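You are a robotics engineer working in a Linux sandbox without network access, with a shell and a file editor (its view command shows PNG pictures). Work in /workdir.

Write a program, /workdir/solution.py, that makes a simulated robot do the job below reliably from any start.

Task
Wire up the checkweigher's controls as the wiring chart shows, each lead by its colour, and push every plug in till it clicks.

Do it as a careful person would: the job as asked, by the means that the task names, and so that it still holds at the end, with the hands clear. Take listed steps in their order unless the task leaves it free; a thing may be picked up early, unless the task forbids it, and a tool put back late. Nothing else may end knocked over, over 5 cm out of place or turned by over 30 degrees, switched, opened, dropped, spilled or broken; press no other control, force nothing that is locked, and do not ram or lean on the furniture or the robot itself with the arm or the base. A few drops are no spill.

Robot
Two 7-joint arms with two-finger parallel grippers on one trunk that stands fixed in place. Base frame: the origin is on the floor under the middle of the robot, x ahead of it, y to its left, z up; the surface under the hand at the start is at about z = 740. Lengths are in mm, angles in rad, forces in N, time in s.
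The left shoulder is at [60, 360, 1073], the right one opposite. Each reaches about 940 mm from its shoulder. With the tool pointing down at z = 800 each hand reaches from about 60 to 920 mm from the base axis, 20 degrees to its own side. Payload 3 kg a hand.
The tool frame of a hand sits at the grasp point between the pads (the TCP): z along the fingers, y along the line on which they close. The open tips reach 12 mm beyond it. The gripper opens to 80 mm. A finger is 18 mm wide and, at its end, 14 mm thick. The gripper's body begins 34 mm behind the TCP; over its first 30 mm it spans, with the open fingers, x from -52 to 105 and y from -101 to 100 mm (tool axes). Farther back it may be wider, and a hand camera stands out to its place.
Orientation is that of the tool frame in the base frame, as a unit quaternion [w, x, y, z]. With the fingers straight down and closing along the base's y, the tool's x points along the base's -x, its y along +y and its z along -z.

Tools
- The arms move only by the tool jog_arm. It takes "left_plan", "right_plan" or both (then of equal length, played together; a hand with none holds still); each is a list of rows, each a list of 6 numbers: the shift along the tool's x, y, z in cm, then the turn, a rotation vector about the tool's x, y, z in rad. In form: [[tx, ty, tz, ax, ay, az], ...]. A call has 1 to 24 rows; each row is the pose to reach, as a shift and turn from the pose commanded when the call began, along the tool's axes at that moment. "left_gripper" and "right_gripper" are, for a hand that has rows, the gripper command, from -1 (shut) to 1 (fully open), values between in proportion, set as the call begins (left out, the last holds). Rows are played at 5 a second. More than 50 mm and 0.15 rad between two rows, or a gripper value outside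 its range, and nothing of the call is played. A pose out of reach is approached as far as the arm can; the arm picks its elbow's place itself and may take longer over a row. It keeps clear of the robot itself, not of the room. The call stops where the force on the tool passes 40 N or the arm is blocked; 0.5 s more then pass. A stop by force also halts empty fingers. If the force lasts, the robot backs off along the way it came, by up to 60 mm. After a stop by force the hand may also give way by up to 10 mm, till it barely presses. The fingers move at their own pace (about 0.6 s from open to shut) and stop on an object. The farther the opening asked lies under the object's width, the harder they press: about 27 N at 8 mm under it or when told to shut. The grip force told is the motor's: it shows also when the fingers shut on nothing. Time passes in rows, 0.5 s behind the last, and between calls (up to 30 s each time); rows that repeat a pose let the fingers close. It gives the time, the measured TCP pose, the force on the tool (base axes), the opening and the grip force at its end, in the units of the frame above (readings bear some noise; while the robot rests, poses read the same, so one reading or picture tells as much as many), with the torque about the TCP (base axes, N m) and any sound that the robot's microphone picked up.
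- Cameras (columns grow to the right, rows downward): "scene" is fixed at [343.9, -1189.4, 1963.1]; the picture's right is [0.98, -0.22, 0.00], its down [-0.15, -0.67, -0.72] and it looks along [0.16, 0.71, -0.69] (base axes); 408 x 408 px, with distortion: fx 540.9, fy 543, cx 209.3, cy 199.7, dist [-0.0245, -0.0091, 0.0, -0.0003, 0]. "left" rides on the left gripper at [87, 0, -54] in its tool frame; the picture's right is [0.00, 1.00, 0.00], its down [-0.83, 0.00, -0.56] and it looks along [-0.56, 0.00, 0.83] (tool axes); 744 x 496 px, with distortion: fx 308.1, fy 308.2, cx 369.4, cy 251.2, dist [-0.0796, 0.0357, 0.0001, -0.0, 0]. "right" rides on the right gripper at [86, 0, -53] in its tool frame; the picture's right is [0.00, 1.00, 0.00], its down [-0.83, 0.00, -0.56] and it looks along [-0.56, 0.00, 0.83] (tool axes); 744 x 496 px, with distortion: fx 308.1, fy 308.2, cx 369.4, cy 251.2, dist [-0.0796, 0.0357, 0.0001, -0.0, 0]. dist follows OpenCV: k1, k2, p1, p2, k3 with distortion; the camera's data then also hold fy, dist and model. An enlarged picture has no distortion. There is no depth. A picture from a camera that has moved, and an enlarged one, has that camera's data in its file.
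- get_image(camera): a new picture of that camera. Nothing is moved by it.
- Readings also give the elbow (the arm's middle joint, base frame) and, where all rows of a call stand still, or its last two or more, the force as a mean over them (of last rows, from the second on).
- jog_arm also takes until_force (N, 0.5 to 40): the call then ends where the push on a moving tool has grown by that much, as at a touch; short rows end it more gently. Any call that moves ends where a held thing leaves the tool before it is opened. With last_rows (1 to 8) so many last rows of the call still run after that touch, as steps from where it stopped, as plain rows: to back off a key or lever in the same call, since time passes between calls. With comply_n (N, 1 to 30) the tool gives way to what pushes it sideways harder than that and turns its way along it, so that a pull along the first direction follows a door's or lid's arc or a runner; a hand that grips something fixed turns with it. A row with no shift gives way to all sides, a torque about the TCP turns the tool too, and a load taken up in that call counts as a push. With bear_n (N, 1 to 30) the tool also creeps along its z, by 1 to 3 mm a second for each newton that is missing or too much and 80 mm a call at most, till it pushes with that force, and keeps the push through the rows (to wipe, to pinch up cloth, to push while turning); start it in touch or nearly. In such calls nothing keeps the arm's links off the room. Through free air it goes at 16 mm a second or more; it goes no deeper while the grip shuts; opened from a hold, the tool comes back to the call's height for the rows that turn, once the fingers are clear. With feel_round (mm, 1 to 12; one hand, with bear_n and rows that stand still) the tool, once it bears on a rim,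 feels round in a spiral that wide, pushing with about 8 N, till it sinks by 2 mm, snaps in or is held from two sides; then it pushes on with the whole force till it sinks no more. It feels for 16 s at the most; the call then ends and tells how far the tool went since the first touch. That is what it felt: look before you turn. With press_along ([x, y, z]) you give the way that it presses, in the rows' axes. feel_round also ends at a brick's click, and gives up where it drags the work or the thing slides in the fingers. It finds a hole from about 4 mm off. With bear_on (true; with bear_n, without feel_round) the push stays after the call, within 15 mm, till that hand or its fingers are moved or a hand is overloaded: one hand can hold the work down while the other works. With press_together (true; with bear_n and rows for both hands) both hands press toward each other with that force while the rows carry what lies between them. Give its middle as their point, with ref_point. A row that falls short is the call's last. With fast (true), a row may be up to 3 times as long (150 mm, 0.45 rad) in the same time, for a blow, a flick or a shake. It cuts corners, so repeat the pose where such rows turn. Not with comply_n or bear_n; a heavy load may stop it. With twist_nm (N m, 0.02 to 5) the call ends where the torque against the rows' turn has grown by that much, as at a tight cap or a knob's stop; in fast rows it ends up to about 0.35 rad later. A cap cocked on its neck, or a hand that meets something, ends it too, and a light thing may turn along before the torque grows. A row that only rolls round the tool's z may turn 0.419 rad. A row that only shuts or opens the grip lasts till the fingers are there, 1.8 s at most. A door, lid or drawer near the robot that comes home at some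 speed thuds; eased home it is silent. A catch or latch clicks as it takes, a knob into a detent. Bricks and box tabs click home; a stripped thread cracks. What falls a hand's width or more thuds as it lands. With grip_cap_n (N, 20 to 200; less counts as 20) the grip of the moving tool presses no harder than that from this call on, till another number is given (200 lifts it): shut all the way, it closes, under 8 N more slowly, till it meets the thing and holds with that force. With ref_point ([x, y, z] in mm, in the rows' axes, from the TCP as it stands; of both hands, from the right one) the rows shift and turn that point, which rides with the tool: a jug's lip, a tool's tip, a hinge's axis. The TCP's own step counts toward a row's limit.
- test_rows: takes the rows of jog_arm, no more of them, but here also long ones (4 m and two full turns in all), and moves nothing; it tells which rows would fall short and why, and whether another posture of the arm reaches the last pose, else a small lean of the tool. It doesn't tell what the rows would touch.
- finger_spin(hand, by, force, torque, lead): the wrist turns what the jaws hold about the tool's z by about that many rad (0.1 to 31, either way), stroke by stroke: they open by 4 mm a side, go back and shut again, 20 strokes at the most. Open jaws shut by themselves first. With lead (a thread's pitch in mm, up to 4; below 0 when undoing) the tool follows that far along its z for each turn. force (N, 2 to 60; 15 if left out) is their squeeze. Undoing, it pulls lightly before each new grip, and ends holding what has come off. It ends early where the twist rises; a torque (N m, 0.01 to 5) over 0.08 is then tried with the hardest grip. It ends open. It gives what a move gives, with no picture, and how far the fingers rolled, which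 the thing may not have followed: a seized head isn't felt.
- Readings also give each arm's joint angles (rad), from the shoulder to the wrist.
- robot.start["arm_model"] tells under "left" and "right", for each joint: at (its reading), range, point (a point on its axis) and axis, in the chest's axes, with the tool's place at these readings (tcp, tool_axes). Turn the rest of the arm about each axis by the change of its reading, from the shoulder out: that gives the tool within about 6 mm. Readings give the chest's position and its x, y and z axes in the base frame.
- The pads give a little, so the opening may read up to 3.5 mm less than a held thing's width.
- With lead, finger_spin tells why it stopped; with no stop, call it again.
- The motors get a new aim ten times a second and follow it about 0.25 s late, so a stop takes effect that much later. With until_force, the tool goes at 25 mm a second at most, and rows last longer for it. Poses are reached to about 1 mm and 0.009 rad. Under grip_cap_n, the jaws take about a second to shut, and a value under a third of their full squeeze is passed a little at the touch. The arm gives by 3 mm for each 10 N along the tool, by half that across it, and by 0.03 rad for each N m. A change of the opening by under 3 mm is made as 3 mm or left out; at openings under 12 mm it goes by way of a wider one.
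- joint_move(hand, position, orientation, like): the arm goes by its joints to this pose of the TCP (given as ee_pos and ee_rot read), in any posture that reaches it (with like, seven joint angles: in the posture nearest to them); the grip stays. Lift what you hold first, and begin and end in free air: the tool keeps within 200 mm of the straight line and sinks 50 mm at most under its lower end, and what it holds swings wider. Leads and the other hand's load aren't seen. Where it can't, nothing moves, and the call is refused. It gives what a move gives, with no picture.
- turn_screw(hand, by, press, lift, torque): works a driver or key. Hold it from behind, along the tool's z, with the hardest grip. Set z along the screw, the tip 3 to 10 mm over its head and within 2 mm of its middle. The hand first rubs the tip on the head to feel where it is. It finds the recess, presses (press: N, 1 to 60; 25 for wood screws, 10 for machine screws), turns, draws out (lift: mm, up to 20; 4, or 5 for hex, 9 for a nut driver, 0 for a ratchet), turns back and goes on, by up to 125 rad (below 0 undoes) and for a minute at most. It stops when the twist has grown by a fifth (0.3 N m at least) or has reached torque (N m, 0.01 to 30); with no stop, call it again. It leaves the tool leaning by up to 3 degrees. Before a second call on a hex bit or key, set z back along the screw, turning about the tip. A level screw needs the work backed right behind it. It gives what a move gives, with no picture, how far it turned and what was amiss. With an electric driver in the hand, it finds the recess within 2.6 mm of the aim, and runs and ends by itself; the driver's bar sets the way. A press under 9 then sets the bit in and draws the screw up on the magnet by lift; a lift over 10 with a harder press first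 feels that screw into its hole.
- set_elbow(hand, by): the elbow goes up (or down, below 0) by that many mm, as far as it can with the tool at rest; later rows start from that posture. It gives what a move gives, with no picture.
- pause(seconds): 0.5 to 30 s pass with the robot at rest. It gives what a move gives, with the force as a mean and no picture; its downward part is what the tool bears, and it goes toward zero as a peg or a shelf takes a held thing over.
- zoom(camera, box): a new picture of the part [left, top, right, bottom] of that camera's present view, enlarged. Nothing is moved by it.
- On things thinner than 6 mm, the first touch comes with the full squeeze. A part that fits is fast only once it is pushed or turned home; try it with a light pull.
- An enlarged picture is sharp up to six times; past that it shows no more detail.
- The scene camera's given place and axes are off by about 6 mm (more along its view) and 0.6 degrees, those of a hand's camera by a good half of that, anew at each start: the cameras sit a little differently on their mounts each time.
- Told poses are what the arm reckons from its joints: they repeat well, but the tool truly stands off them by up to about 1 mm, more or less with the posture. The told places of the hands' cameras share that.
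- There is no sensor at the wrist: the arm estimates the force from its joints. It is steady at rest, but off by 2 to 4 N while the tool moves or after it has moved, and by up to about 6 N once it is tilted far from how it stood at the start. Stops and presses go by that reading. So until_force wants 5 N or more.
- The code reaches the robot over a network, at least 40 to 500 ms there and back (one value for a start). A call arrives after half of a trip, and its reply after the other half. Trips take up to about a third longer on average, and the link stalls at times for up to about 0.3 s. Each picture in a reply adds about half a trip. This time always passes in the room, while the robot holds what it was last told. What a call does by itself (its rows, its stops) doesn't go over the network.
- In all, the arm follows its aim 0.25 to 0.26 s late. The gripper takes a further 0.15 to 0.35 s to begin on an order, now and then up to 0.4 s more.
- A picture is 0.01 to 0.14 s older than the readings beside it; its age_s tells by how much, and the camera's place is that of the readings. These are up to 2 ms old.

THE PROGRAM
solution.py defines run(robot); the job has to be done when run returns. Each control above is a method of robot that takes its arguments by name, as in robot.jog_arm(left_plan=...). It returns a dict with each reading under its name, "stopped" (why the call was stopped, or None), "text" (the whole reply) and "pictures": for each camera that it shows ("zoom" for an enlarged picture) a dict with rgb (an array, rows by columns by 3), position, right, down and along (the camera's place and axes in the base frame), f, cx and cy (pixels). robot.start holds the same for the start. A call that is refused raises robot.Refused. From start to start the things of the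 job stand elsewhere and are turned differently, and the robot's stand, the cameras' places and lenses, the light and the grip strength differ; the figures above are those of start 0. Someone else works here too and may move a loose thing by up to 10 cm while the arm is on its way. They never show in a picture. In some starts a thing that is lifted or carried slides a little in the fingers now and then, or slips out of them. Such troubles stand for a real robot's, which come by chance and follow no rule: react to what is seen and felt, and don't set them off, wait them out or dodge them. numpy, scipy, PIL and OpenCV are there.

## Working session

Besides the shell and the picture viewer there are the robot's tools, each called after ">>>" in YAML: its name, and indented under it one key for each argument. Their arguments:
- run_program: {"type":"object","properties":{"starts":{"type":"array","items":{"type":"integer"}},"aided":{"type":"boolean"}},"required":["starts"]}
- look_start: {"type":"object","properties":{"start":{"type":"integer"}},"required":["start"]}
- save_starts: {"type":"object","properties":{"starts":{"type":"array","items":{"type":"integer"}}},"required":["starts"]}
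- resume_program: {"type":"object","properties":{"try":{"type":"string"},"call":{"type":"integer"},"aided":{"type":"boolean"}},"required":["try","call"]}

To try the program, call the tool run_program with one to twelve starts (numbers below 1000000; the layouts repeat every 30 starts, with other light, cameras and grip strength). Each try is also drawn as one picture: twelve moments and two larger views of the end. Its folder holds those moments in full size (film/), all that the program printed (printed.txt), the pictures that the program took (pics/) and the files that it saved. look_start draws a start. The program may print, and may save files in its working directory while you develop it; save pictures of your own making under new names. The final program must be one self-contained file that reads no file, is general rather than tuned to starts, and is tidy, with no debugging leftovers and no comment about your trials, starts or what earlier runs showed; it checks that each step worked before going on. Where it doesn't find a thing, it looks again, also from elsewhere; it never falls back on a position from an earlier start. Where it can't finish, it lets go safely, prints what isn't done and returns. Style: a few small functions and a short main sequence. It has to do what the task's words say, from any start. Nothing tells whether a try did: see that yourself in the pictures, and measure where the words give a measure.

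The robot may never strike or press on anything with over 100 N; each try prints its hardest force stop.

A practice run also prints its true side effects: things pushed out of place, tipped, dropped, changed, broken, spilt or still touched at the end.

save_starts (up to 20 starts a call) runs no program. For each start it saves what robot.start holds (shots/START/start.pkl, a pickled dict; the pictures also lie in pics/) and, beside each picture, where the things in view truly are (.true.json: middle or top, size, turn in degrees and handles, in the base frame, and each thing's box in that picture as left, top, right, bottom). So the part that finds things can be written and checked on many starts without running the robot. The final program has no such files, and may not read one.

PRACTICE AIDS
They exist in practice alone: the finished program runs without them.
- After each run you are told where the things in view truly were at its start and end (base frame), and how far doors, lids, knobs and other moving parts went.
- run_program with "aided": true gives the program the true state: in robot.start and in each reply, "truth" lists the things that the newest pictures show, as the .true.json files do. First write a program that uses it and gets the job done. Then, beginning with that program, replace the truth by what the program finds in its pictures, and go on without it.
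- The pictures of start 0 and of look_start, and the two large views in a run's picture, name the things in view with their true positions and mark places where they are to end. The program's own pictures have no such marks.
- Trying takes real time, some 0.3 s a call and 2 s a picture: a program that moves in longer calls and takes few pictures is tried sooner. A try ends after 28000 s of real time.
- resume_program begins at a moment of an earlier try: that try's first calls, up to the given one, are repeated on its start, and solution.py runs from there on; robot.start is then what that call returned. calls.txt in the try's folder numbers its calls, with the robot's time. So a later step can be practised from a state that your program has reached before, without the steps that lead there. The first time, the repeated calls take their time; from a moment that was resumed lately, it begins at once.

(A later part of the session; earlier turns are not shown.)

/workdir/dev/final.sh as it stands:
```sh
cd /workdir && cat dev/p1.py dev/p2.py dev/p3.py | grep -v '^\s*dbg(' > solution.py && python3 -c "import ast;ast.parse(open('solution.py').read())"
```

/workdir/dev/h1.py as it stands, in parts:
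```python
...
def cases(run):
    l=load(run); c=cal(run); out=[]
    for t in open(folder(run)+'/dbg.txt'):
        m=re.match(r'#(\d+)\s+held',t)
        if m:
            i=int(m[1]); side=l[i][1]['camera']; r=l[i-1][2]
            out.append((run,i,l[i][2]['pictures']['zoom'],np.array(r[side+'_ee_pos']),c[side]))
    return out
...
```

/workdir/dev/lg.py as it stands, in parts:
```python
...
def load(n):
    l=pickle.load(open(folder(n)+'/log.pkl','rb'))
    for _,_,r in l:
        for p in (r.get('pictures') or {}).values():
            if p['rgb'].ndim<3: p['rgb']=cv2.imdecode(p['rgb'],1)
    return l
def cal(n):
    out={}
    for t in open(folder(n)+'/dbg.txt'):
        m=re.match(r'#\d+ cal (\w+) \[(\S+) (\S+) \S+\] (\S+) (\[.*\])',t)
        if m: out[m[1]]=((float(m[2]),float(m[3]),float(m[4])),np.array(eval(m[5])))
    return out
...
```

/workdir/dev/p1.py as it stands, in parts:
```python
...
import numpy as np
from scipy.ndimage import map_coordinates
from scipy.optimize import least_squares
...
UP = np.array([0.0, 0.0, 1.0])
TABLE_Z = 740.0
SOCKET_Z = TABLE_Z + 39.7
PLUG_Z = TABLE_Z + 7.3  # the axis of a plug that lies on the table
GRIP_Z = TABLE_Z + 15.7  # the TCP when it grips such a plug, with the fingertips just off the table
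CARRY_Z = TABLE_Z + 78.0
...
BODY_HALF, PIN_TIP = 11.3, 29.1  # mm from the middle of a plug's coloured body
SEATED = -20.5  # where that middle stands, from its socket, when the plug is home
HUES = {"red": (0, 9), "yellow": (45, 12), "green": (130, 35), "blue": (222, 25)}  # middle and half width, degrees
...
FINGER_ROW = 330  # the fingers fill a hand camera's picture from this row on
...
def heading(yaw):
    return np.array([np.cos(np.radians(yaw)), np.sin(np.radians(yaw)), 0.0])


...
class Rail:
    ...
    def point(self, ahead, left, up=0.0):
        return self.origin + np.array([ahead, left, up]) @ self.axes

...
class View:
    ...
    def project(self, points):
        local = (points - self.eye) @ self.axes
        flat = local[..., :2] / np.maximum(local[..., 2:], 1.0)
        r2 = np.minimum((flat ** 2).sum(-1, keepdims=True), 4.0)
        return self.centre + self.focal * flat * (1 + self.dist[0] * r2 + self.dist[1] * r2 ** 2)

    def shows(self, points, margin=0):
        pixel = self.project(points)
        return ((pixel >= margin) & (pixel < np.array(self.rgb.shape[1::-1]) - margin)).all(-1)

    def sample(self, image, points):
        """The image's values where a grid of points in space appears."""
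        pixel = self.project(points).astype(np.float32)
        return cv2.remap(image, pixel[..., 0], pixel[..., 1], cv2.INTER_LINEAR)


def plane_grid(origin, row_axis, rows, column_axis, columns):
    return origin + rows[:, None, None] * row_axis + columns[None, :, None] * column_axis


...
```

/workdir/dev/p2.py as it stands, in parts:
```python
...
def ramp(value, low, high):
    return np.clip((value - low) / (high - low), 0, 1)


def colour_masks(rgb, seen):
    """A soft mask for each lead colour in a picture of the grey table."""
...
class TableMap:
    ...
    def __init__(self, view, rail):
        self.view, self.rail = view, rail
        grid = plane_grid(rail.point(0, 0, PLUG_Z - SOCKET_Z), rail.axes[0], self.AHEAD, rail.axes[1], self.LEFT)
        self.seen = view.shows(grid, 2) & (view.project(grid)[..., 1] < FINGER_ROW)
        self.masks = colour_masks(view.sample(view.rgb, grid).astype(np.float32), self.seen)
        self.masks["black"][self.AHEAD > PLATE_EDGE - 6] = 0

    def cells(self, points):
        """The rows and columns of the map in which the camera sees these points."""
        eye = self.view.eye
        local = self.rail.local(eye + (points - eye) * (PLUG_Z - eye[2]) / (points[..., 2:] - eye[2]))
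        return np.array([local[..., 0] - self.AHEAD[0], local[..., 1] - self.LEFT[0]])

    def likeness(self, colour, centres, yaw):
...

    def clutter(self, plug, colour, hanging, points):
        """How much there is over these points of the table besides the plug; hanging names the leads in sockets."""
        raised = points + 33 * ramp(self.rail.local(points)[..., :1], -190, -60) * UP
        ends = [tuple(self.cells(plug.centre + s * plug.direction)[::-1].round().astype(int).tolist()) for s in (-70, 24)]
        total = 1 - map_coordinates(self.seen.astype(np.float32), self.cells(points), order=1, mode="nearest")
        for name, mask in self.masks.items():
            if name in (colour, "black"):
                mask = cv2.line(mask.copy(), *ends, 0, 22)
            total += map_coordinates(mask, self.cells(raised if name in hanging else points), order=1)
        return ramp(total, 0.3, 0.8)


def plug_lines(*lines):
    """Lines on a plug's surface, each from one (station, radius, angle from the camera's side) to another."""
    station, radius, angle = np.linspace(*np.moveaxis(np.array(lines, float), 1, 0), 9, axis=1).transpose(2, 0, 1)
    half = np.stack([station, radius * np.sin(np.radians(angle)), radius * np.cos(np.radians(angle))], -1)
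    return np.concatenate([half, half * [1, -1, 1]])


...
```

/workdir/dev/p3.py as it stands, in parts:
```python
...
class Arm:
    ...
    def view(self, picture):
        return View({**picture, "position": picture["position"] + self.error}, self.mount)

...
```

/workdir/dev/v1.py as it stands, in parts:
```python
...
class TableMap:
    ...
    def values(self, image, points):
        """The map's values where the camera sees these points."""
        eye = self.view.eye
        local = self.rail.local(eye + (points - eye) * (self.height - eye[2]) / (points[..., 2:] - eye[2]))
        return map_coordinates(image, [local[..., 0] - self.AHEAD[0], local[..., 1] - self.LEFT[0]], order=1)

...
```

```bash
cd /workdir && head -c 1800 runs/029_start21/printed.txt; echo; grep -v "^{" runs/029_start21/printed.txt | head -75 | cut -c1-125
```

```text
{'left': {'at': [0.01658, -0.15935, 0.01641, 2.38255, 0.00297, 0.91979, 0.03019], 'range': [[-2.86234, 2.86234], [-1.72788, 1.72788], [-2.86234, 2.86234], [0.10472, 3.03687], [-2.86234, 2.86234], [-0.57596, 3.12414], [-3.64774, 2.07694]], 'point': [[60.0, 360.0, 0.0], [60.0, 360.0, 0.0], [9.8, 360.8, 312.0], [91.3, 358.1, 325.1], [446.3, 346.9, 157.5], [446.3, 346.9, 157.5], [534.1, 344.2, 50.4]], 'axis': [[0.0, 0.0, -1.0], [0.0167, 0.9999, 0.0], [0.1587, -0.0026, -0.9873], [0.0329, 0.9995, 0.0026], [-0.7942, 0.0245, 0.6071], [0.0311, 0.9995, 0.0003], [0.0013, -0.0003, 1.0]], 'slides': [False, False, False, False, False, False, False], 'tcp': [534.0, 344.2, -49.6], 'tool_axes': [[-1.0, 0.0009, 0.0013], [0.0009, 1.0, 0.0003], [-0.0013, 0.0003, -1.0]]}}
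left 440 0 -40 True True True 1.1 [1.0, 0.6, -0.4, 2.5, -0.5, -0.3, 0.6] [1.1, 0.6, -0.5, 2.1, -0.2, 0.2, 1.0]
left 440 0 0 True True True 1.1 [1.4, 0.6, -0.7, 2.4, -0.6, -0.0, 1.5] [1.0, 0.5, -0.4, 2.1, -0.4, 0.2, 1.1]
left 440 0 40 True True True 0.6 [1.4, 0.6, -0.5, 2.3, -0.4, 0.4, 2.0] [1.0, 0.5, -0.4, 2.1, -0.3, 0.2, 1.0]
left 440 130 -40 True True True 0.6 [0.0, 0.5, 0.5, 2.7, 0.3, -0.5, -0.6] [1.2, 0.6, -0.7, 2.3, 0.9, 0.1, -0.2]
left 440 130 0 True True True 0.5 [1.1, 0.5, -0.3, 2.7, 0.6, -0.3, 0.3] [1.1, 0.5, -0.6, 2.4, 0.6, 0.0, 0.1]
left 440 130 40 True True True 0.3 [1.8, 0.7, -0.9, 2.6, 0.6, 0.2, 1.1] [1.1, 0.5, -0.5, 2.4, 0.3, -0.0, 0.3]
left 440 280 -40 True True True 0.6 [0.8, 0.3, -0.5, 2.6, 2.2, 0.3, -2.4] [0.6, 0.4, -0.2, 2.4, 1.3, -0.1, -1.0]
left 440 280 0 True True True 1.6 [0.6, 0.4, -0.4, 2.9, 0.0, -0.6, 0.4] [0.5, 0.3, -0.3, 2.6, -0.1, -0.2, 0.3]
left 440 280 40 True True True 0.4 [1.4, 0.6, -1.1, 2.8, -0.7, -0.2, 1.8] [0.4, 0.4, -0.4, 2.4, -1.0, -0.1, 1.1]
left 405 0 -40 True True True 0.8 [1.1, 0
left 440 0 -40 True True True 1.1 [1.0, 0.6, -0.4, 2.5, -0.5, -0.3, 0.6] [1.1, 0.6, -0.5, 2.1, -0.2, 0.2, 1.0]
left 440 0 0 True True True 1.1 [1.4, 0.6, -0.7, 2.4, -0.6, -0.0, 1.5] [1.0, 0.5, -0.4, 2.1, -0.4, 0.2, 1.1]
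left 440 0 40 True True True 0.6 [1.4, 0.6, -0.5, 2.3, -0.4, 0.4, 2.0] [1.0, 0.5, -0.4, 2.1, -0.3, 0.2, 1.0]
left 440 130 -40 True True True 0.6 [0.0, 0.5, 0.5, 2.7, 0.3, -0.5, -0.6] [1.2, 0.6, -0.7, 2.3, 0.9, 0.1, -0.2]
left 440 130 0 True True True 0.5 [1.1, 0.5, -0.3, 2.7, 0.6, -0.3, 0.3] [1.1, 0.5, -0.6, 2.4, 0.6, 0.0, 0.1]
left 440 130 40 True True True 0.3 [1.8, 0.7, -0.9, 2.6, 0.6, 0.2, 1.1] [1.1, 0.5, -0.5, 2.4, 0.3, -0.0, 0.3]
left 440 280 -40 True True True 0.6 [0.8, 0.3, -0.5, 2.6, 2.2, 0.3, -2.4] [0.6, 0.4, -0.2, 2.4, 1.3, -0.1, -1.0]
left 440 280 0 True True True 1.6 [0.6, 0.4, -0.4, 2.9, 0.0, -0.6, 0.4] [0.5, 0.3, -0.3, 2.6, -0.1, -0.2, 0.3]
left 440 280 40 True True True 0.4 [1.4, 0.6, -1.1, 2.8, -0.7, -0.2, 1.8] [0.4, 0.4, -0.4, 2.4, -1.0, -0.1, 1.1]
left 405 0 -40 True True True 0.8 [1.1, 0.5, -0.3, 2.6, -0.2, -0.4, 0.4] [1.2, 0.6, -0.6, 2.1, 0.1, 0.2, 0.7]
left 405 0 0 True True True 0.2 [1.6, 0.6, -0.7, 2.5, -0.3, -0.1, 1.3] [1.1, 0.6, -0.5, 2.1, -0.2, 0.2, 0.9]
left 405 0 40 True True True 0.5 [1.6, 0.6, -0.7, 2.4, -0.2, 0.4, 1.9] [1.1, 0.6, -0.5, 2.1, -0.2, 0.2, 0.9]
left 405 130 -40 True True True 1.0 [0.0, 0.5, 0.6, 2.8, 0.4, -0.6, -0.6] [1.3, 0.6, -0.7, 2.3, 1.0, 0.1, -0.2]
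left 405 130 0 True True True 0.3 [1.2, 0.5, -0.4, 2.8, 0.5, -0.4, 0.4] [1.1, 0.5, -0.6, 2.4, 0.6, 0.0, 0.1]
left 405 130 40 True True True 0.6 [1.9, 0.7, -0.9, 2.6, 0.6, 0.2, 1.2] [1.0, 0.5, -0.5, 2.4, 0.2, -0.0, 0.4]
left 405 280 -40 True True True 0.5 [2.3, -0.6, -2.2, 3.0, 0.3, -0.6, -1.1] [2.8, -0.5, -2.4, 2.2, 1.6, -0.5, -1.5]
left 405 280 0 False False True 71.9 [2.9, -0.2, -2.4, 2.6, 2.1, -0.3, -1.7] [2.7, -0.6, -2.3, 2.2, 1.6, -0.5, -1.4]
left 405 280 40 True True True 2.4 [-1.2, -0.9, 2.2, 2.7, 1.8, 0.3, 0.0] [-1.6, -0.9, 2.0, 2.4, 1.8, 0.6, -1.0]
left 370 0 -40 True True True 3.4 [-1.0, -0.9, 2.1, 2.4, 2.1, 0.5, -1.2] [-1.4, -1.1, 2.0, 2.0, 1.3, 0.6, -0.1]
left 370 0 0 True True True 3.1 [-0.9, -1.1, 2.1, 2.4, 1.6, 0.4, 0.0] [-1.4, -1.1, 2.0, 2.0, 1.3, 0.6, -0.1]
left 370 0 40 True True True 2.7 [-0.8, -1.3, 2.0, 2.3, 1.2, 0.8, 1.0] [-1.4, -1.1, 2.0, 2.0, 1.3, 0.6, -0.1]
left 370 130 -40 True True True 2.9 [-1.1, -0.8, 2.1, 2.7, 2.3, 0.6, -1.7] [-1.5, -0.9, 2.1, 2.2, 1.5, 0.4, -0.5]
left 370 130 0 True True True 3.1 [-0.9, -0.9, 2.1, 2.6, 2.0, 0.3, -0.6] [-1.5, -0.9, 2.1, 2.2, 1.5, 0.4, -0.5]
left 370 130 40 True True True 2.6 [-0.9, -1.0, 2.1, 2.6, 1.3, 0.5, 0.8] [-1.5, -0.9, 2.1, 2.2, 1.5, 0.4, -0.5]
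left 370 280 -40 True True True 2.6 [-1.5, -0.5, 2.0, 2.8, 2.3, 0.6, -2.3] [0.3, 0.5, 0.0, 2.0, 2.6, -0.2, -2.3]
left 370 280 0 True False True 69.6 [0.3, 0.1, 0.3, 2.7, 2.2, -0.2, -1.7] [0.0, 0.4, 0.3, 2.2, 1.9, -0.3, -1.7]
left 370 280 40 True True True 2.9 [-1.1, -0.9, 2.2, 2.8, 1.9, 0.3, 0.0] [-1.6, -0.9, 2.0, 2.4, 1.8, 0.6, -1.0]
vertical left 360 0 -85 True [-1.2, -0.7, 2.2, 2.4, 1.1, 0.6, -1.4]
vertical left 360 0 0 True [-1.0, -0.9, 2.0, 2.4, 1.3, 0.8, 0.0]
vertical left 360 0 85 True [-0.9, -1.1, 2.0, 2.4, 1.4, 1.0, 1.5]
vertical left 360 130 -85 True [-1.3, -0.5, 2.2, 2.6, 1.2, 0.4, -1.7]
vertical left 360 130 0 True [-1.1, -0.7, 2.0, 2.6, 1.4, 0.7, -0.3]
vertical left 360 130 85 True [-1.0, -0.9, 1.9, 2.6, 1.5, 0.8, 1.2]
vertical left 360 280 -85 True [-2.2, -0.2, 2.7, 2.9, 1.0, 0.1, -2.0]
vertical left 360 280 0 True [-1.2, -0.9, 1.9, 2.8, 1.6, 0.8, -0.8]
vertical left 360 280 85 True [-1.1, -1.0, 1.9, 2.8, 1.7, 1.0, 0.7]
vertical left 320 0 -85 True [-1.0, -0.8, 2.1, 2.4, 1.3, 0.7, -1.4]
vertical left 320 0 0 True [-0.8, -1.0, 2.0, 2.4, 1.4, 0.9, 0.0]
vertical left 320 0 85 True [-0.8, -1.1, 1.9, 2.4, 1.5, 1.0, 1.5]
vertical left 320 130 -85 True [-1.0, -0.6, 2.1, 2.7, 1.4, 0.5, -1.7]
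vertical left 320 130 0 True [-0.9, -0.8, 2.0, 2.7, 1.5, 0.7, -0.3]
vertical left 320 130 85 True [-0.8, -1.0, 1.9, 2.7, 1.6, 0.9, 1.2]
vertical left 320 280 -85 True [-1.6, -0.3, 2.3, 2.9, 1.4, 0.2, -2.2]
vertical left 320 280 0 True [-1.1, -0.8, 1.9, 2.9, 1.7, 0.7, -0.7]
vertical left 320 280 85 True [-1.0, -0.9, 1.9, 2.9, 1.7, 0.9, 0.8]
right 440 0 -40 True True True 0.5 [1.3, 0.5, -0.4, 2.3, -0.5, 0.4, 2.1] [1.0, 0.5, -0.4, 2.1, -0.5, 0.2, 1.1]
right 440 0 0 True True True 0.5 [1.3, 0.6, -0.6, 2.4, -1.0, 0.0, 1.8] [0.8, 0.5, -0.3, 2.1, -0.6, 0.2, 1.2]
right 440 0 40 True True True 0.6 [1.0, 0.6, -0.4, 2.5, -0.5, -0.3, 0.6] [1.1, 0.6, -0.5, 2.1, -0.2, 0.2, 0.9]
right 440 -130 -40 True True True 0.2 [1.4, 0.5, -0.8, 2.6, -0.6, 0.2, 2.0] [0.8, 0.4, -0.5, 2.4, -0.6, -0.0, 1.0]
right 440 -130 0 True True True 0.3 [1.4, 0.6, -0.7, 2.7, -0.2, -0.3, 1.0] [0.9, 0.4, -0.5, 2.4, -0.2, -0.0, 0.7]
right 440 -130 40 True True True 0.5 [0.0, 0.5, 0.6, 2.7, 0.4, -0.5, -0.6] [1.2, 0.6, -0.7, 2.3, 0.9, 0.1, -0.2]
right 440 -280 -40 True True True 0.4 [1.2, 0.5, -0.6, 2.7, 0.9, -0.2, 0.5] [0.4, 0.3, -0.2, 2.5, 0.3, -0.2, -0.0]
right 440 -280 0 True True True 0.7 [1.7, -1.0, -2.0, 2.7, -2.2, 0.9, 1.6] [1.9, -1.0, -1.9, 2.4, -1.9, 0.8, 1.3]
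right 440 -280 40 True True True 0.1 [1.6, -1.2, -2.0, 2.7, -2.1, 0.6, 0.6] [1.8, -1.2, -1.8, 2.4, -1.9, 1.0, 1.3]
right 405 0 -40 True False True 87.5 [2.9, -0.4, -2.1, 2.4, -0.8, 0.7, 2.1] [2.8, -0.8, -2.1, 2.0, -1.6, 0.8, 1.7]
right 405 0 0 True True True 0.6 [2.7, -1.0, -2.0, 2.4, -1.9, 1.1, 2.1] [2.6, -1.2, -1.8, 2.0, -1.8, 1.2, 1.6]
right 405 0 40 True True True 0.3 [2.5, -1.3, -1.9, 2.4, -2.1, 1.0, 1.3] [2.6, -1.3, -1.8, 2.0, -1.9, 1.2, 1.6]
right 405 -130 -40 True False True 71.0 [2.9, -0.1, -2.3, 2.6, -0.9, 0.5, 2.1] [2.5, -0.7, -2.1, 2.2, -1.6, 0.6, 1.6]
right 405 -130 0 True True True 1.7 [2.4, -0.8, -2.0, 2.6, -2.0, 0.9, 2.1] [2.4, -0.9, -1.9, 2.2, -1.8, 0.8, 1.6]
right 405 -130 40 True True True 1.1 [2.1, -1.1, -2.0, 2.6, -2.2, 0.7, 1.2] [2.3, -1.0, -1.9, 2.2, -1.8, 0.9, 1.5]
right 405 -280 -40 True False True 67.3 [1.6, -1.1, -1.6, 2.8, -1.8, 1.3, 2.1] [1.8, -1.2, -1.8, 2.4, -1.9, 1.0, 1.3]
right 405 -280 0 True False True 65.1 [0.6, 0.1, -0.6, 2.7, -2.0, -0.0, 2.1] [0.2, 0.4, -0.2, 2.4, -1.4, -0.1, 1.4]
right 405 -280 40 True True True 1.1 [-0.0, 0.3, 0.3, 2.6, 2.5, 0.2, -2.9] [0.5, 0.3, -0.3, 2.6, 0.0, -0.2, 0.2]
right 370 0 -40 True True True 1.0 [1.9, 0.7, -0.8, 2.4, 0.2, 0.4, 1.7] [1.2, 0.6, -0.5, 2.1, -0.1, 0.2, 0.8]
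right 370 0 0 True True True 1.7 [1.7, 0.6, -0.8, 2.5, -0.7, -0.1, 1.7] [1.0, 0.5, -0.4, 2.1, -0.4, 0.2, 1.1]
right 370 0 40 True True True 1.5 [1.4, 0.6, -0.7, 2.6, -0.6, -0.4, 0.8] [1.1, 0.6, -0.5, 2.1, -0.3, 0.2, 1.0]
right 370 -130 -40 True True True 1.3 [-1.2, -0.6, 2.2, 2.7, 0.5, 0.1, 1.3] [-2.1, -0.5, 2.6, 2.4, 0.1, -0.0, 0.5]
right 370 -130 0 True True True 0.7 [-1.4, -0.7, 2.1, 2.8, -0.6, -0.4, 1.5] [-2.3, -0.4, 2.7, 2.4, -0.6, -0.0, 1.0]
right 370 -130 40 True True True 1.6 [-1.0, 0.9, 1.1, 2.7, -2.3, 0.7, 1.4] [-0.8, 0.9, 1.2, 2.2, -1.8, 0.9, 1.6]
right 370 -280 -40 True False True 67.1 [-2.7, 0.1, 2.9, 2.9, -1.3, 0.3, 2.1] [-2.7, -0.4, 2.7, 2.4, -1.0, -0.1, 1.1]
right 370 -280 0 True True True 0.9 [-1.1, -0.9, 2.1, 2.8, 2.4, 0.5, -1.2] [-1.6, -0.9, 2.0, 2.4, 1.7, 0.5, -1.0]
right 370 -280 40 True True True 0.3 [-1.4, -0.6, 1.9, 2.9, 2.3, 0.7, -2.2] [-1.7, -0.7, 2.1, 2.4, 1.7, 0.4, -1.0]
vertical right 360 0 -85 True [-1.0, -1.0, 2.0, 2.4, 1.4, 0.9, 1.5]
vertical right 360 0 0 True [-1.1, -0.8, 2.2, 2.4, 1.2, 0.7, 0.1]
vertical right 360 0 85 True [-1.4, -0.6, 2.4, 2.4, 1.0, 0.5, -1.3]
```

```bash
cd /workdir && python3 - <<'EOF'
p='dev/p2.py'
s=open(p).read()
old=s[s.index('    def clutter(self, plug, colour, hanging, points):'):s.index('def plug_lines(')]
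new='''    def cable(self, plug, colour, length):
        """Follows a plug's cable as far as it shows, also under other cables; gives points a LINK apart from the plug on."""
        own = cv2.GaussianBlur(self.masks[colour], (0, 0), 1.2)
        support = np.maximum(own, 0.45 * np.minimum(sum(self.masks.values()) - self.masks[colour], 1))
        paths = self.view.cast(plug.centre - np.arange(4)[:, None] * LINK * plug.direction, CABLE_Z)[None]
        yaws, scores, turns = np.array([plug.yaw + 180]), np.zeros(1), np.arange(-21, 22, 7)
        best = (0.0, paths[0])
        while paths.shape[1] * LINK < length:
            yaws = (yaws[:, None] + turns).ravel()
            ends = paths[:, -1].repeat(len(turns), 0) + LINK * heading(yaws)
            scores = (scores[:, None] - turns ** 2 / 1500).ravel() + map_coordinates(support, self.cells(ends), order=1) - 0.4
            order = np.argsort(-scores)
            distinct = np.unique(np.c_[ends[order, :2] / 1.5, yaws[order]].round(), axis=0, return_index=True)[1]
            keep = order[np.sort(distinct)[:600]]
            paths, yaws, scores = np.hstack([paths[keep // len(turns)], ends[keep, None]]), yaws[keep], scores[keep]
            if scores[0] > best[0]:
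                best = (scores[0], paths[0])
        return best[1]

    def room(self, cable, colour, hanging):
        """A lookup of how far points of the table lie from anything but this cable and its plug.

        hanging names the leads that are in sockets, and so rise off the table towards the rail.
        """
        own = np.zeros(self.seen.shape, np.uint8)
        for line, width in ((cable, 11), (np.array([6 * cable[0] - 5 * cable[1], cable[3]]), 22)):
            cv2.polylines(own, [self.cells(line).T[:, ::-1].round().astype(np.int32)], False, 1, width)
        raised = self.grid + 33 * ramp(self.AHEAD, -190, -60)[:, None, None] * UP
        taken = 1.0 - self.seen
        for name, mask in self.masks.items():
            mask = mask * (1 - own) if name in (colour, "black") else mask
            taken += map_coordinates(mask, self.cells(raised), order=1) if name in hanging else mask
        distance = distance_transform_edt(~binary_opening(taken > 0.55, np.ones((2, 2))))
        return lambda points: map_coordinates(distance, self.index(points), order=1)


'''
s=s.replace(old,new)
s=s.replace('''        grid = plane_grid(rail.point(0, 0, PLUG_Z - SOCKET_Z), rail.axes[0], self.AHEAD, rail.axes[1], self.LEFT)
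        self.seen = view.shows(grid, 2) & (view.project(grid)[..., 1] < FINGER_ROW)
        self.masks = colour_masks(view.sample(view.rgb, grid).astype(np.float32), self.seen)
''','''        self.grid = plane_grid(rail.point(0, 0, PLUG_Z - SOCKET_Z), rail.axes[0], self.AHEAD, rail.axes[1], self.LEFT)
        self.seen = view.shows(self.grid, 2) & (view.project(self.grid)[..., 1] < FINGER_ROW)
        self.masks = colour_masks(view.sample(view.rgb, self.grid).astype(np.float32), self.seen)
''')
s=s.replace('''    def cells(self, points):
        """The rows and columns of the map in which the camera sees these points."""
        eye = self.view.eye
        local = self.rail.local(eye + (points - eye) * (PLUG_Z - eye[2]) / (points[..., 2:] - eye[2]))
        return np.array([local[..., 0] - self.AHEAD[0], local[..., 1] - self.LEFT[0]])
''','''    def index(self, points):
        """The rows and columns of the map right under these points."""
        local = self.rail.local(points)
        return np.array([local[..., 0] - self.AHEAD[0], local[..., 1] - self.LEFT[0]])

    def cells(self, points):
        """The rows and columns of the map in which the camera sees these points."""
        return self.index(self.view.cast(points, PLUG_Z))
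''')
open(p,'w').write(s)
p='dev/p1.py'
s=open(p).read()
s=s.replace('from scipy.ndimage import map_coordinates','from scipy.ndimage import binary_opening, distance_transform_edt, map_coordinates')
s=s.replace('''    return np.array([np.cos(np.radians(yaw)), np.sin(np.radians(yaw)), 0.0])
''','''    return np.stack([np.cos(np.radians(yaw)), np.sin(np.radians(yaw)), np.zeros_like(yaw)], -1)
''')
s=s.replace('''GRIP_Z = TABLE_Z + 15.7''','''CABLE_Z = TABLE_Z + 3.0
GRIP_Z = TABLE_Z + 15.7''')
s=s.replace('''SEATED = -20.5''','''LEAD_LENGTH, LINK = 460.0, 5.0  # mm from plug to plug, and between the points that describe a cable
SEATED = -20.5''')
s=s.replace('''    def sample(self, image, points):''','''    def cast(self, points, height):
        """Where the lines of sight through the points meet the level plane at this height."""
        return self.eye + (points - self.eye) * (height - self.eye[2]) / (points[..., 2:] - self.eye[2])

    def sample(self, image, points):''')
open(p,'w').write(s)
EOF
cat > dev/cases.py <<'EOF'
# logged picks: wide view, close view, plug, colour, wired
import sys,glob,re,pickle,numpy as np,cv2
sys.path.insert(0,'/workdir/dev')
import lg
def module():
    G={'dbg':lambda *a:None}
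    exec(''.join(open(f'/workdir/dev/{n}.py').read() for n in('p1','p2','p3')),G); return G
def collect(runs):
    out=[]
    for R in runs:
      for d in sorted(glob.glob(f'/workdir/runs/{R:03d}_*')):
        key=f"{R}:{d.split('start')[-1]}"
        L=pickle.load(open(d+'/log.pkl','rb')); cal=lg.cal(key); wired=set(); cur=None; cnt={}
        for t in open(d+'/dbg.txt').read().splitlines():
            w=t.split(); k=w[1]; n=int(w[0][1:]); v=[float(x) for x in re.findall(r'-?\d+\.?\d*',t.split(' ',1)[1])]
            if k in('red','blue','green','yellow','black'):
                s=' '.join(w[2:-1]); cnt[s]=cnt.get(s,0)+1
                m=max(i for i in range(n+1) if L[i][0]=='get_image'); side=L[m][1]['camera']
                cur=dict(key=key,n=n,colour=k,socket=s,side=w[-1],wired=set(wired),wide=L[m][2]['pictures'][side],wside=side,cal=cal,nth=cnt[s])
            elif k=='close' and cur:
                m=max(i for i in range(n+1) if L[i][0]=='get_image')
                cur.update(near=L[m][2]['pictures'][cur['side']],pose=v[:3],c0=None)
                if cur['nth']<=4: out.append(cur)
            elif k=='entry': cur['c0']=v[2]
            elif k=='push' and 'snap' in t: wired.add(cur['socket'])
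    return out
def build(G,c,which):
    side=c['wside'] if which=='wide' else c['side']
    p=dict(c[which]); p['rgb']=cv2.imdecode(p['rgb'],1)
    rail=G['Rail'](*c['cal'][side][0]); view=G['View'](p,c['cal'][side][1])
    r2=G['Rail'](*c['cal'][c['side']][0])
    plug=G['Plug'](r2.point(c['pose'][0],c['pose'][1],G['PLUG_Z']-G['SOCKET_Z']),G['heading'](c['pose'][2]))
    return G['TableMap'](view,rail),plug
if __name__=='__main__':
    C=collect([23,24,25,27]); pickle.dump(C,open('/workdir/dev/cases.pkl','wb')); print(len(C))
EOF
python3 dev/cases.py && python3 - <<'EOF'
import sys,time; sys.path.insert(0,'/workdir/dev')
from cases import *
G=module(); C=pickle.load(open('/workdir/dev/cases.pkl','rb'))
# lead length: trace from a loose plug whose other end is seated
for c in [c for c in C if any(G['COLOURS'][n]==c['colour'] for n in c['wired']) and c['nth']==1][:30]:
    t,plug=build(G,c,'wide'); t0=time.time(); cab=t.cable(plug,c['colour'],600)
    name=[n for n in c['wired'] if G['COLOURS'][n]==c['colour']][0]
    seat=t.rail.point(G['SEATED'],G['SOCKETS'][name])
    loc=t.rail.local(cab); 
    # true length: lift by the height model and close to the seated plug
    k=max(i for i in range(len(cab)) if loc[i,0]<-110)
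    p=t.view.eye+(cab[k]-t.view.eye)*(G['TABLE_Z']+22-t.view.eye[2])/(cab[k][2]-t.view.eye[2])
    print(c['key'],c['colour'],len(cab)*5,loc[-1].round()[:2],G['SOCKETS'][name],'L~',round(k*5-np.linalg.norm((p-cab[k])[:2])*-1*0+np.linalg.norm(seat-p)-np.linalg.norm((p-cab[k])[:2])*0.9),round(time.time()-t0,2))
EOF
```

```text
542
23:60 blue 465 [ -15. -192.] -180.0 L~ 455 0.53
23:60 green 470 [-1. 76.] 84.0 L~ 447 0.51
23:60 yellow 470 [  2. 306.] 285.0 L~ 442 0.49
23:60 red 465 [ -13. -294.] -270.0 L~ 451 0.5
23:60 black 430 [ -36. -379.] -355.0 L~ 438 0.5
23:61 blue 470 [  -9. -192.] -180.0 L~ 455 0.51
23:61 green 465 [-6. 77.] 84.0 L~ 446 0.56
23:61 yellow 480 [-4. 17.] 42.0 L~ 455 0.53
23:61 red 470 [ -10. -294.] -270.0 L~ 453 0.53
23:61 black 600 [ -36. -204.] -355.0 L~ 439 0.49
23:62 blue 475 [  -6. -193.] -180.0 L~ 456 0.48
23:62 green 470 [-10. 194.] 185.0 L~ 455 0.49
23:62 yellow 465 [ -7. 307.] 285.0 L~ 445 0.49
23:62 red 475 [  -4. -294.] -270.0 L~ 452 0.49
23:62 black 425 [ -37. -379.] -355.0 L~ 435 0.53
23:63 blue 475 [  -6. -192.] -180.0 L~ 456 0.49
23:63 green 470 [-11. 193.] 185.0 L~ 457 0.54
23:63 yellow 465 [ -4. 307.] 285.0 L~ 442 0.49
23:63 red 475 [  -5. -295.] -270.0 L~ 452 0.5
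23:63 black 430 [ -38. -378.] -355.0 L~ 441 0.55
23:64 blue 475 [  -5. -191.] -180.0 L~ 455 0.54
23:64 green 475 [ 2. 76.] 84.0 L~ 449 0.51
23:64 yellow 475 [  1. 306.] 285.0 L~ 448 0.56
23:64 red 475 [-3. 28.] 0.0 L~ 450 0.5
23:64 black 430 [ -35. -379.] -355.0 L~ 438 0.51
23:65 blue 475 [  -5. -192.] -180.0 L~ 455 0.49
23:65 green 475 [ -4. 193.] 185.0 L~ 454 0.54
23:65 yellow 480 [-0. 17.] 42.0 L~ 452 0.54
23:65 red 475 [  -2. -294.] -270.0 L~ 450 0.58
23:65 black 430 [ -38. -376.] -355.0 L~ 441 0.49
```

```bash
cd /workdir && wc -l dev/p1.py dev/p2.py dev/p3.py && cat dev/p1.py
```

```text
  184 dev/p1.py
  196 dev/p2.py
  425 dev/p3.py
  805 total
"""Wires the checkweigher: finds the rail and the plugs by camera, and clicks each plug into its socket."""
from contextlib import suppress
from itertools import product

import cv2
import numpy as np
from scipy.ndimage import binary_opening, distance_transform_edt, map_coordinates
from scipy.optimize import least_squares
from scipy.spatial.transform import Rotation

UP = np.array([0.0, 0.0, 1.0])
TABLE_Z = 740.0
SOCKET_Z = TABLE_Z + 39.7
PLUG_Z = TABLE_Z + 7.3  # the axis of a plug that lies on the table
CABLE_Z = TABLE_Z + 3.0
GRIP_Z = TABLE_Z + 15.7  # the TCP when it grips such a plug, with the fingertips just off the table
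CARRY_Z = TABLE_Z + 78.0
# The wiring chart: each lead's colour with its two sockets, in the order of work.
CHART = {"blue": ("port 4", "reject valve"), "green": ("port 1", "load cell"), "yellow": ("port 2", "photo eye"),
         "red": ("port 3", "belt encoder"), "black": ("port 5", "warning beacon")}
COLOURS = {name: colour for colour, names in CHART.items() for name in names}
# The sockets' places along the rail, in mm to the left of port 3.
SOCKETS = {"photo eye": 285.0, "load cell": 185.0, "port 1": 84.0, "port 2": 42.0, "port 3": 0.0, "port 4": -42.0,
           "port 5": -84.0, "reject valve": -180.0, "belt encoder": -270.0, "warning beacon": -355.0}
PLATE_EDGE = -33.0  # the rail's foot plate reaches out to here, in mm from the sockets
BODY_HALF, PIN_TIP = 11.3, 29.1  # mm from the middle of a plug's coloured body
LEAD_LENGTH, LINK = 460.0, 5.0  # mm from plug to plug, and between the points that describe a cable
SEATED = -20.5  # where that middle stands, from its socket, when the plug is home
HUES = {"red": (0, 9), "yellow": (45, 12), "green": (130, 35), "blue": (222, 25)}  # middle and half width, degrees
MOUNT_SPREAD = np.array([3, 3, 6, 0.006, 0.006, 0.006])  # how far a hand's camera tends to sit off its told place
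FINGER_ROW = 330  # the fingers fill a hand camera's picture from this row on
LEAN = 25.0  # the hand leans back by this many degrees, so that its body clears the devices


# ---------------------------------------------------------------- geometry and pictures

def unit(v):
    return v / np.linalg.norm(v, axis=-1, keepdims=True)


def heading(yaw):
    return np.stack([np.cos(np.radians(yaw)), np.sin(np.radians(yaw)), np.zeros_like(yaw)], -1)


def tool_axes(yaw, lean):
    """The tool's axes with the fingers down, then swung forward by lean and turned by yaw (degrees)."""
    return Rotation.from_euler("ZY", [yaw, -lean], degrees=True).as_matrix() @ np.diag([-1.0, 1.0, -1.0])


class Rail:
    """The row of sockets. Its frame has the origin at port 3, x into the sockets and y along the row."""

    def __init__(self, x, y, yaw):
        self.origin, self.yaw = np.array([x, y, SOCKET_Z]), yaw
        self.axes = np.array([heading(yaw), heading(yaw + 90), UP])

    def point(self, ahead, left, up=0.0):
        return self.origin + np.array([ahead, left, up]) @ self.axes

    def socket(self, name):
        return self.point(0, SOCKETS[name])

    def local(self, points):
        return (points - self.origin) @ self.axes.T


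class View:
    """A picture with its camera. mount holds the camera's shift (mm) and turn (rad) from its told place."""

    def __init__(self, picture, mount=np.zeros(6)):
        self.picture, self.rgb = picture, picture["rgb"]
        told = np.array([picture["right"], picture["down"], picture["along"]], float).T
        self.eye = np.array(picture["position"], float) + told @ mount[:3]
        self.axes = told @ Rotation.from_rotvec(mount[3:]).as_matrix()
        self.focal = np.array([picture["f"], picture.get("fy", picture["f"])])
        self.centre = np.array([picture["cx"], picture["cy"]])
        self.dist = picture.get("dist", np.zeros(5))

    def project(self, points):
        local = (points - self.eye) @ self.axes
        flat = local[..., :2] / np.maximum(local[..., 2:], 1.0)
        r2 = np.minimum((flat ** 2).sum(-1, keepdims=True), 4.0)
        return self.centre + self.focal * flat * (1 + self.dist[0] * r2 + self.dist[1] * r2 ** 2)

    def shows(self, points, margin=0):
        pixel = self.project(points)
        return ((pixel >= margin) & (pixel < np.array(self.rgb.shape[1::-1]) - margin)).all(-1)

    def cast(self, points, height):
        """Where the lines of sight through the points meet the level plane at this height."""
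        return self.eye + (points - self.eye) * (height - self.eye[2]) / (points[..., 2:] - self.eye[2])

    def sample(self, image, points):
        """The image's values where a grid of points in space appears."""
        pixel = self.project(points).astype(np.float32)
        return cv2.remap(image, pixel[..., 0], pixel[..., 1], cv2.INTER_LINEAR)


def plane_grid(origin, row_axis, rows, column_axis, columns):
    return origin + rows[:, None, None] * row_axis + columns[None, :, None] * column_axis


# ---------------------------------------------------------------- finding the rail

def socket_map(view, face_x):
    """How much each spot of the upright plane x = face_x looks like a socket; returns a lookup for points."""
    heights, lefts = np.arange(-90.0, 90.0), np.arange(-750.0, 750.0)
    grid = plane_grid(np.array([face_x, 0, SOCKET_Z]), UP, heights, heading(90), lefts)
    grey = view.sample(view.rgb.mean(2).astype(np.float32), grid)
    radius = np.hypot(*np.mgrid[-12:13, -12:13])
    ring = cv2.GaussianBlur(((radius > 4.3) & (radius < 9.5)).astype(np.float32), (0, 0), 1.2)
    match = np.pad(cv2.matchTemplate(grey, ring, cv2.TM_CCOEFF_NORMED), 12)
    hole = np.pad(cv2.matchTemplate(grey, ring[5:-5, 5:-5], cv2.TM_CCOEFF_NORMED), 7)
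    score = cv2.dilate(np.clip(match, 0, 1) * np.clip(hole, 0, 1) * view.shows(grid, 10), np.ones((3, 3)))

    def lookup(points):
        hit = view.eye + (points - view.eye) * (face_x - view.eye[0]) / (points[..., :1] - view.eye[0])
        return map_coordinates(score, [hit[..., 2] - SOCKET_Z - heights[0], hit[..., 1] - lefts[0]], order=1)
    return lookup


def find_rail(view):
    """The rail's place that puts most of its sockets on socket-like spots, with a first guess of the mount; or None.

    The height is searched too, since a camera that sits askew sees the row too high or too low.
    """
    lefts, offsets = np.arange(-300.0, 300.0, 2), np.array(list(SOCKETS.values()))
    best = (0.0,)
    for face_x in np.arange(view.eye[0] + 150, 900, 50):
        lookup, aheads = socket_map(view, face_x), face_x + np.arange(-26.0, 26.0, 2)
        for height, yaw in product(np.arange(-15.0, 16, 3), np.arange(-12.0, 13)):
            origins = plane_grid(UP * (SOCKET_Z + height), heading(0), aheads, heading(90), lefts)
            total = lookup(origins[:, :, None] + offsets[:, None] * heading(yaw + 90)).sum(-1)
            i, j = np.unravel_index(total.argmax(), total.shape)
            if total[i, j] > best[0]:
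                best = (total[i, j], Rail(aheads[i], lefts[j], yaw), np.r_[-height * UP @ view.axes, 0, 0, 0])
    return best[1:] if best[0] > 3.5 else None


def socket_centre(view, rail, name, reach):
    """The point of the rail's face, within reach of the socket, round which the picture is most symmetric."""
    guess, scale, size = rail.socket(name), 4, 11
    if not view.shows(guess, 25) or unit(guess - view.eye) @ rail.axes[0] < 0.45:
        return None
    span = np.arange(-(reach + size) * scale, (reach + size) * scale + 1) / scale
    patch = view.sample(view.rgb.astype(np.float32), plane_grid(guess, UP, span, rail.axes[1], span))
    radius = np.hypot(*np.mgrid[-size * scale:size * scale + 1, -size * scale:size * scale + 1]) / scale
    inner = slice(size * scale, -size * scale)

    def total(image, weights):
        return cv2.filter2D(image, cv2.CV_64F, weights)[inner, inner]

    patch = (patch - patch.mean((0, 1))).astype(np.float64)
    rings = [np.clip(1 - np.abs(radius - r) / 0.6, 0, 1) for r in np.arange(0, size - 0.5, 0.6)]
    disc = sum(rings)
    level = (total(patch, disc) ** 2).sum(-1) / disc.sum()
    explained = sum((total(patch, ring) ** 2).sum(-1) / ring.sum() for ring in rings) - level
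    share = explained / (total((patch ** 2).sum(-1), disc) - level + 20 * disc.sum())
    i, j = np.unravel_index(share.argmax(), share.shape)
    if share[i, j] < 0.6 or min(i, j) == 0 or max(i, j) == len(share) - 1:
        return None
    peak = [(a - c) / (2 * (a - 2 * b + c)) for a, b, c in (share[i - 1:i + 2, j], share[i, j - 1:j + 2])]
    return guess + ((i + peak[0]) / scale - reach) * UP + ((j + peak[1]) / scale - reach) * rail.axes[1]


def fit_rail(pictures, rail, mount):
    """Fits the rail's place and the camera's mounting to several pictures; also lists the sockets that fit well."""
    def misses(guess):
        place, views = Rail(*guess[:3]), [View(picture, guess[3:]) for picture in pictures]
        return np.reshape([np.cross((place.socket(name) - views[k].eye) @ views[k].axes, ray) for k, name, ray in seen], (-1, 3))

    def softened(guess):  # a false match far off has next to no pull
        errors = misses(guess)
        return np.r_[guess[3:] / MOUNT_SPREAD, np.ravel(errors / 0.4 / (1 + (errors ** 2).sum(1, keepdims=True)) ** 0.4)]

    for reach in (13, 13, 6, 4):
        seen = []
        for k, picture in enumerate(pictures):
            view = View(picture, mount)
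            centres = {name: socket_centre(view, rail, name, reach) for name in SOCKETS}
            seen += [(k, name, unit((c - view.eye) @ view.axes)) for name, c in centres.items() if c is not None]
        fit = least_squares(softened, [*rail.origin[:2], rail.yaw, *mount], x_scale="jac").x
        rail, mount = Rail(*fit[:3]), fit[3:]
    return rail, mount, [name for (_, name, _), miss in zip(seen, misses(fit)) if np.linalg.norm(miss) < 1.5]
```

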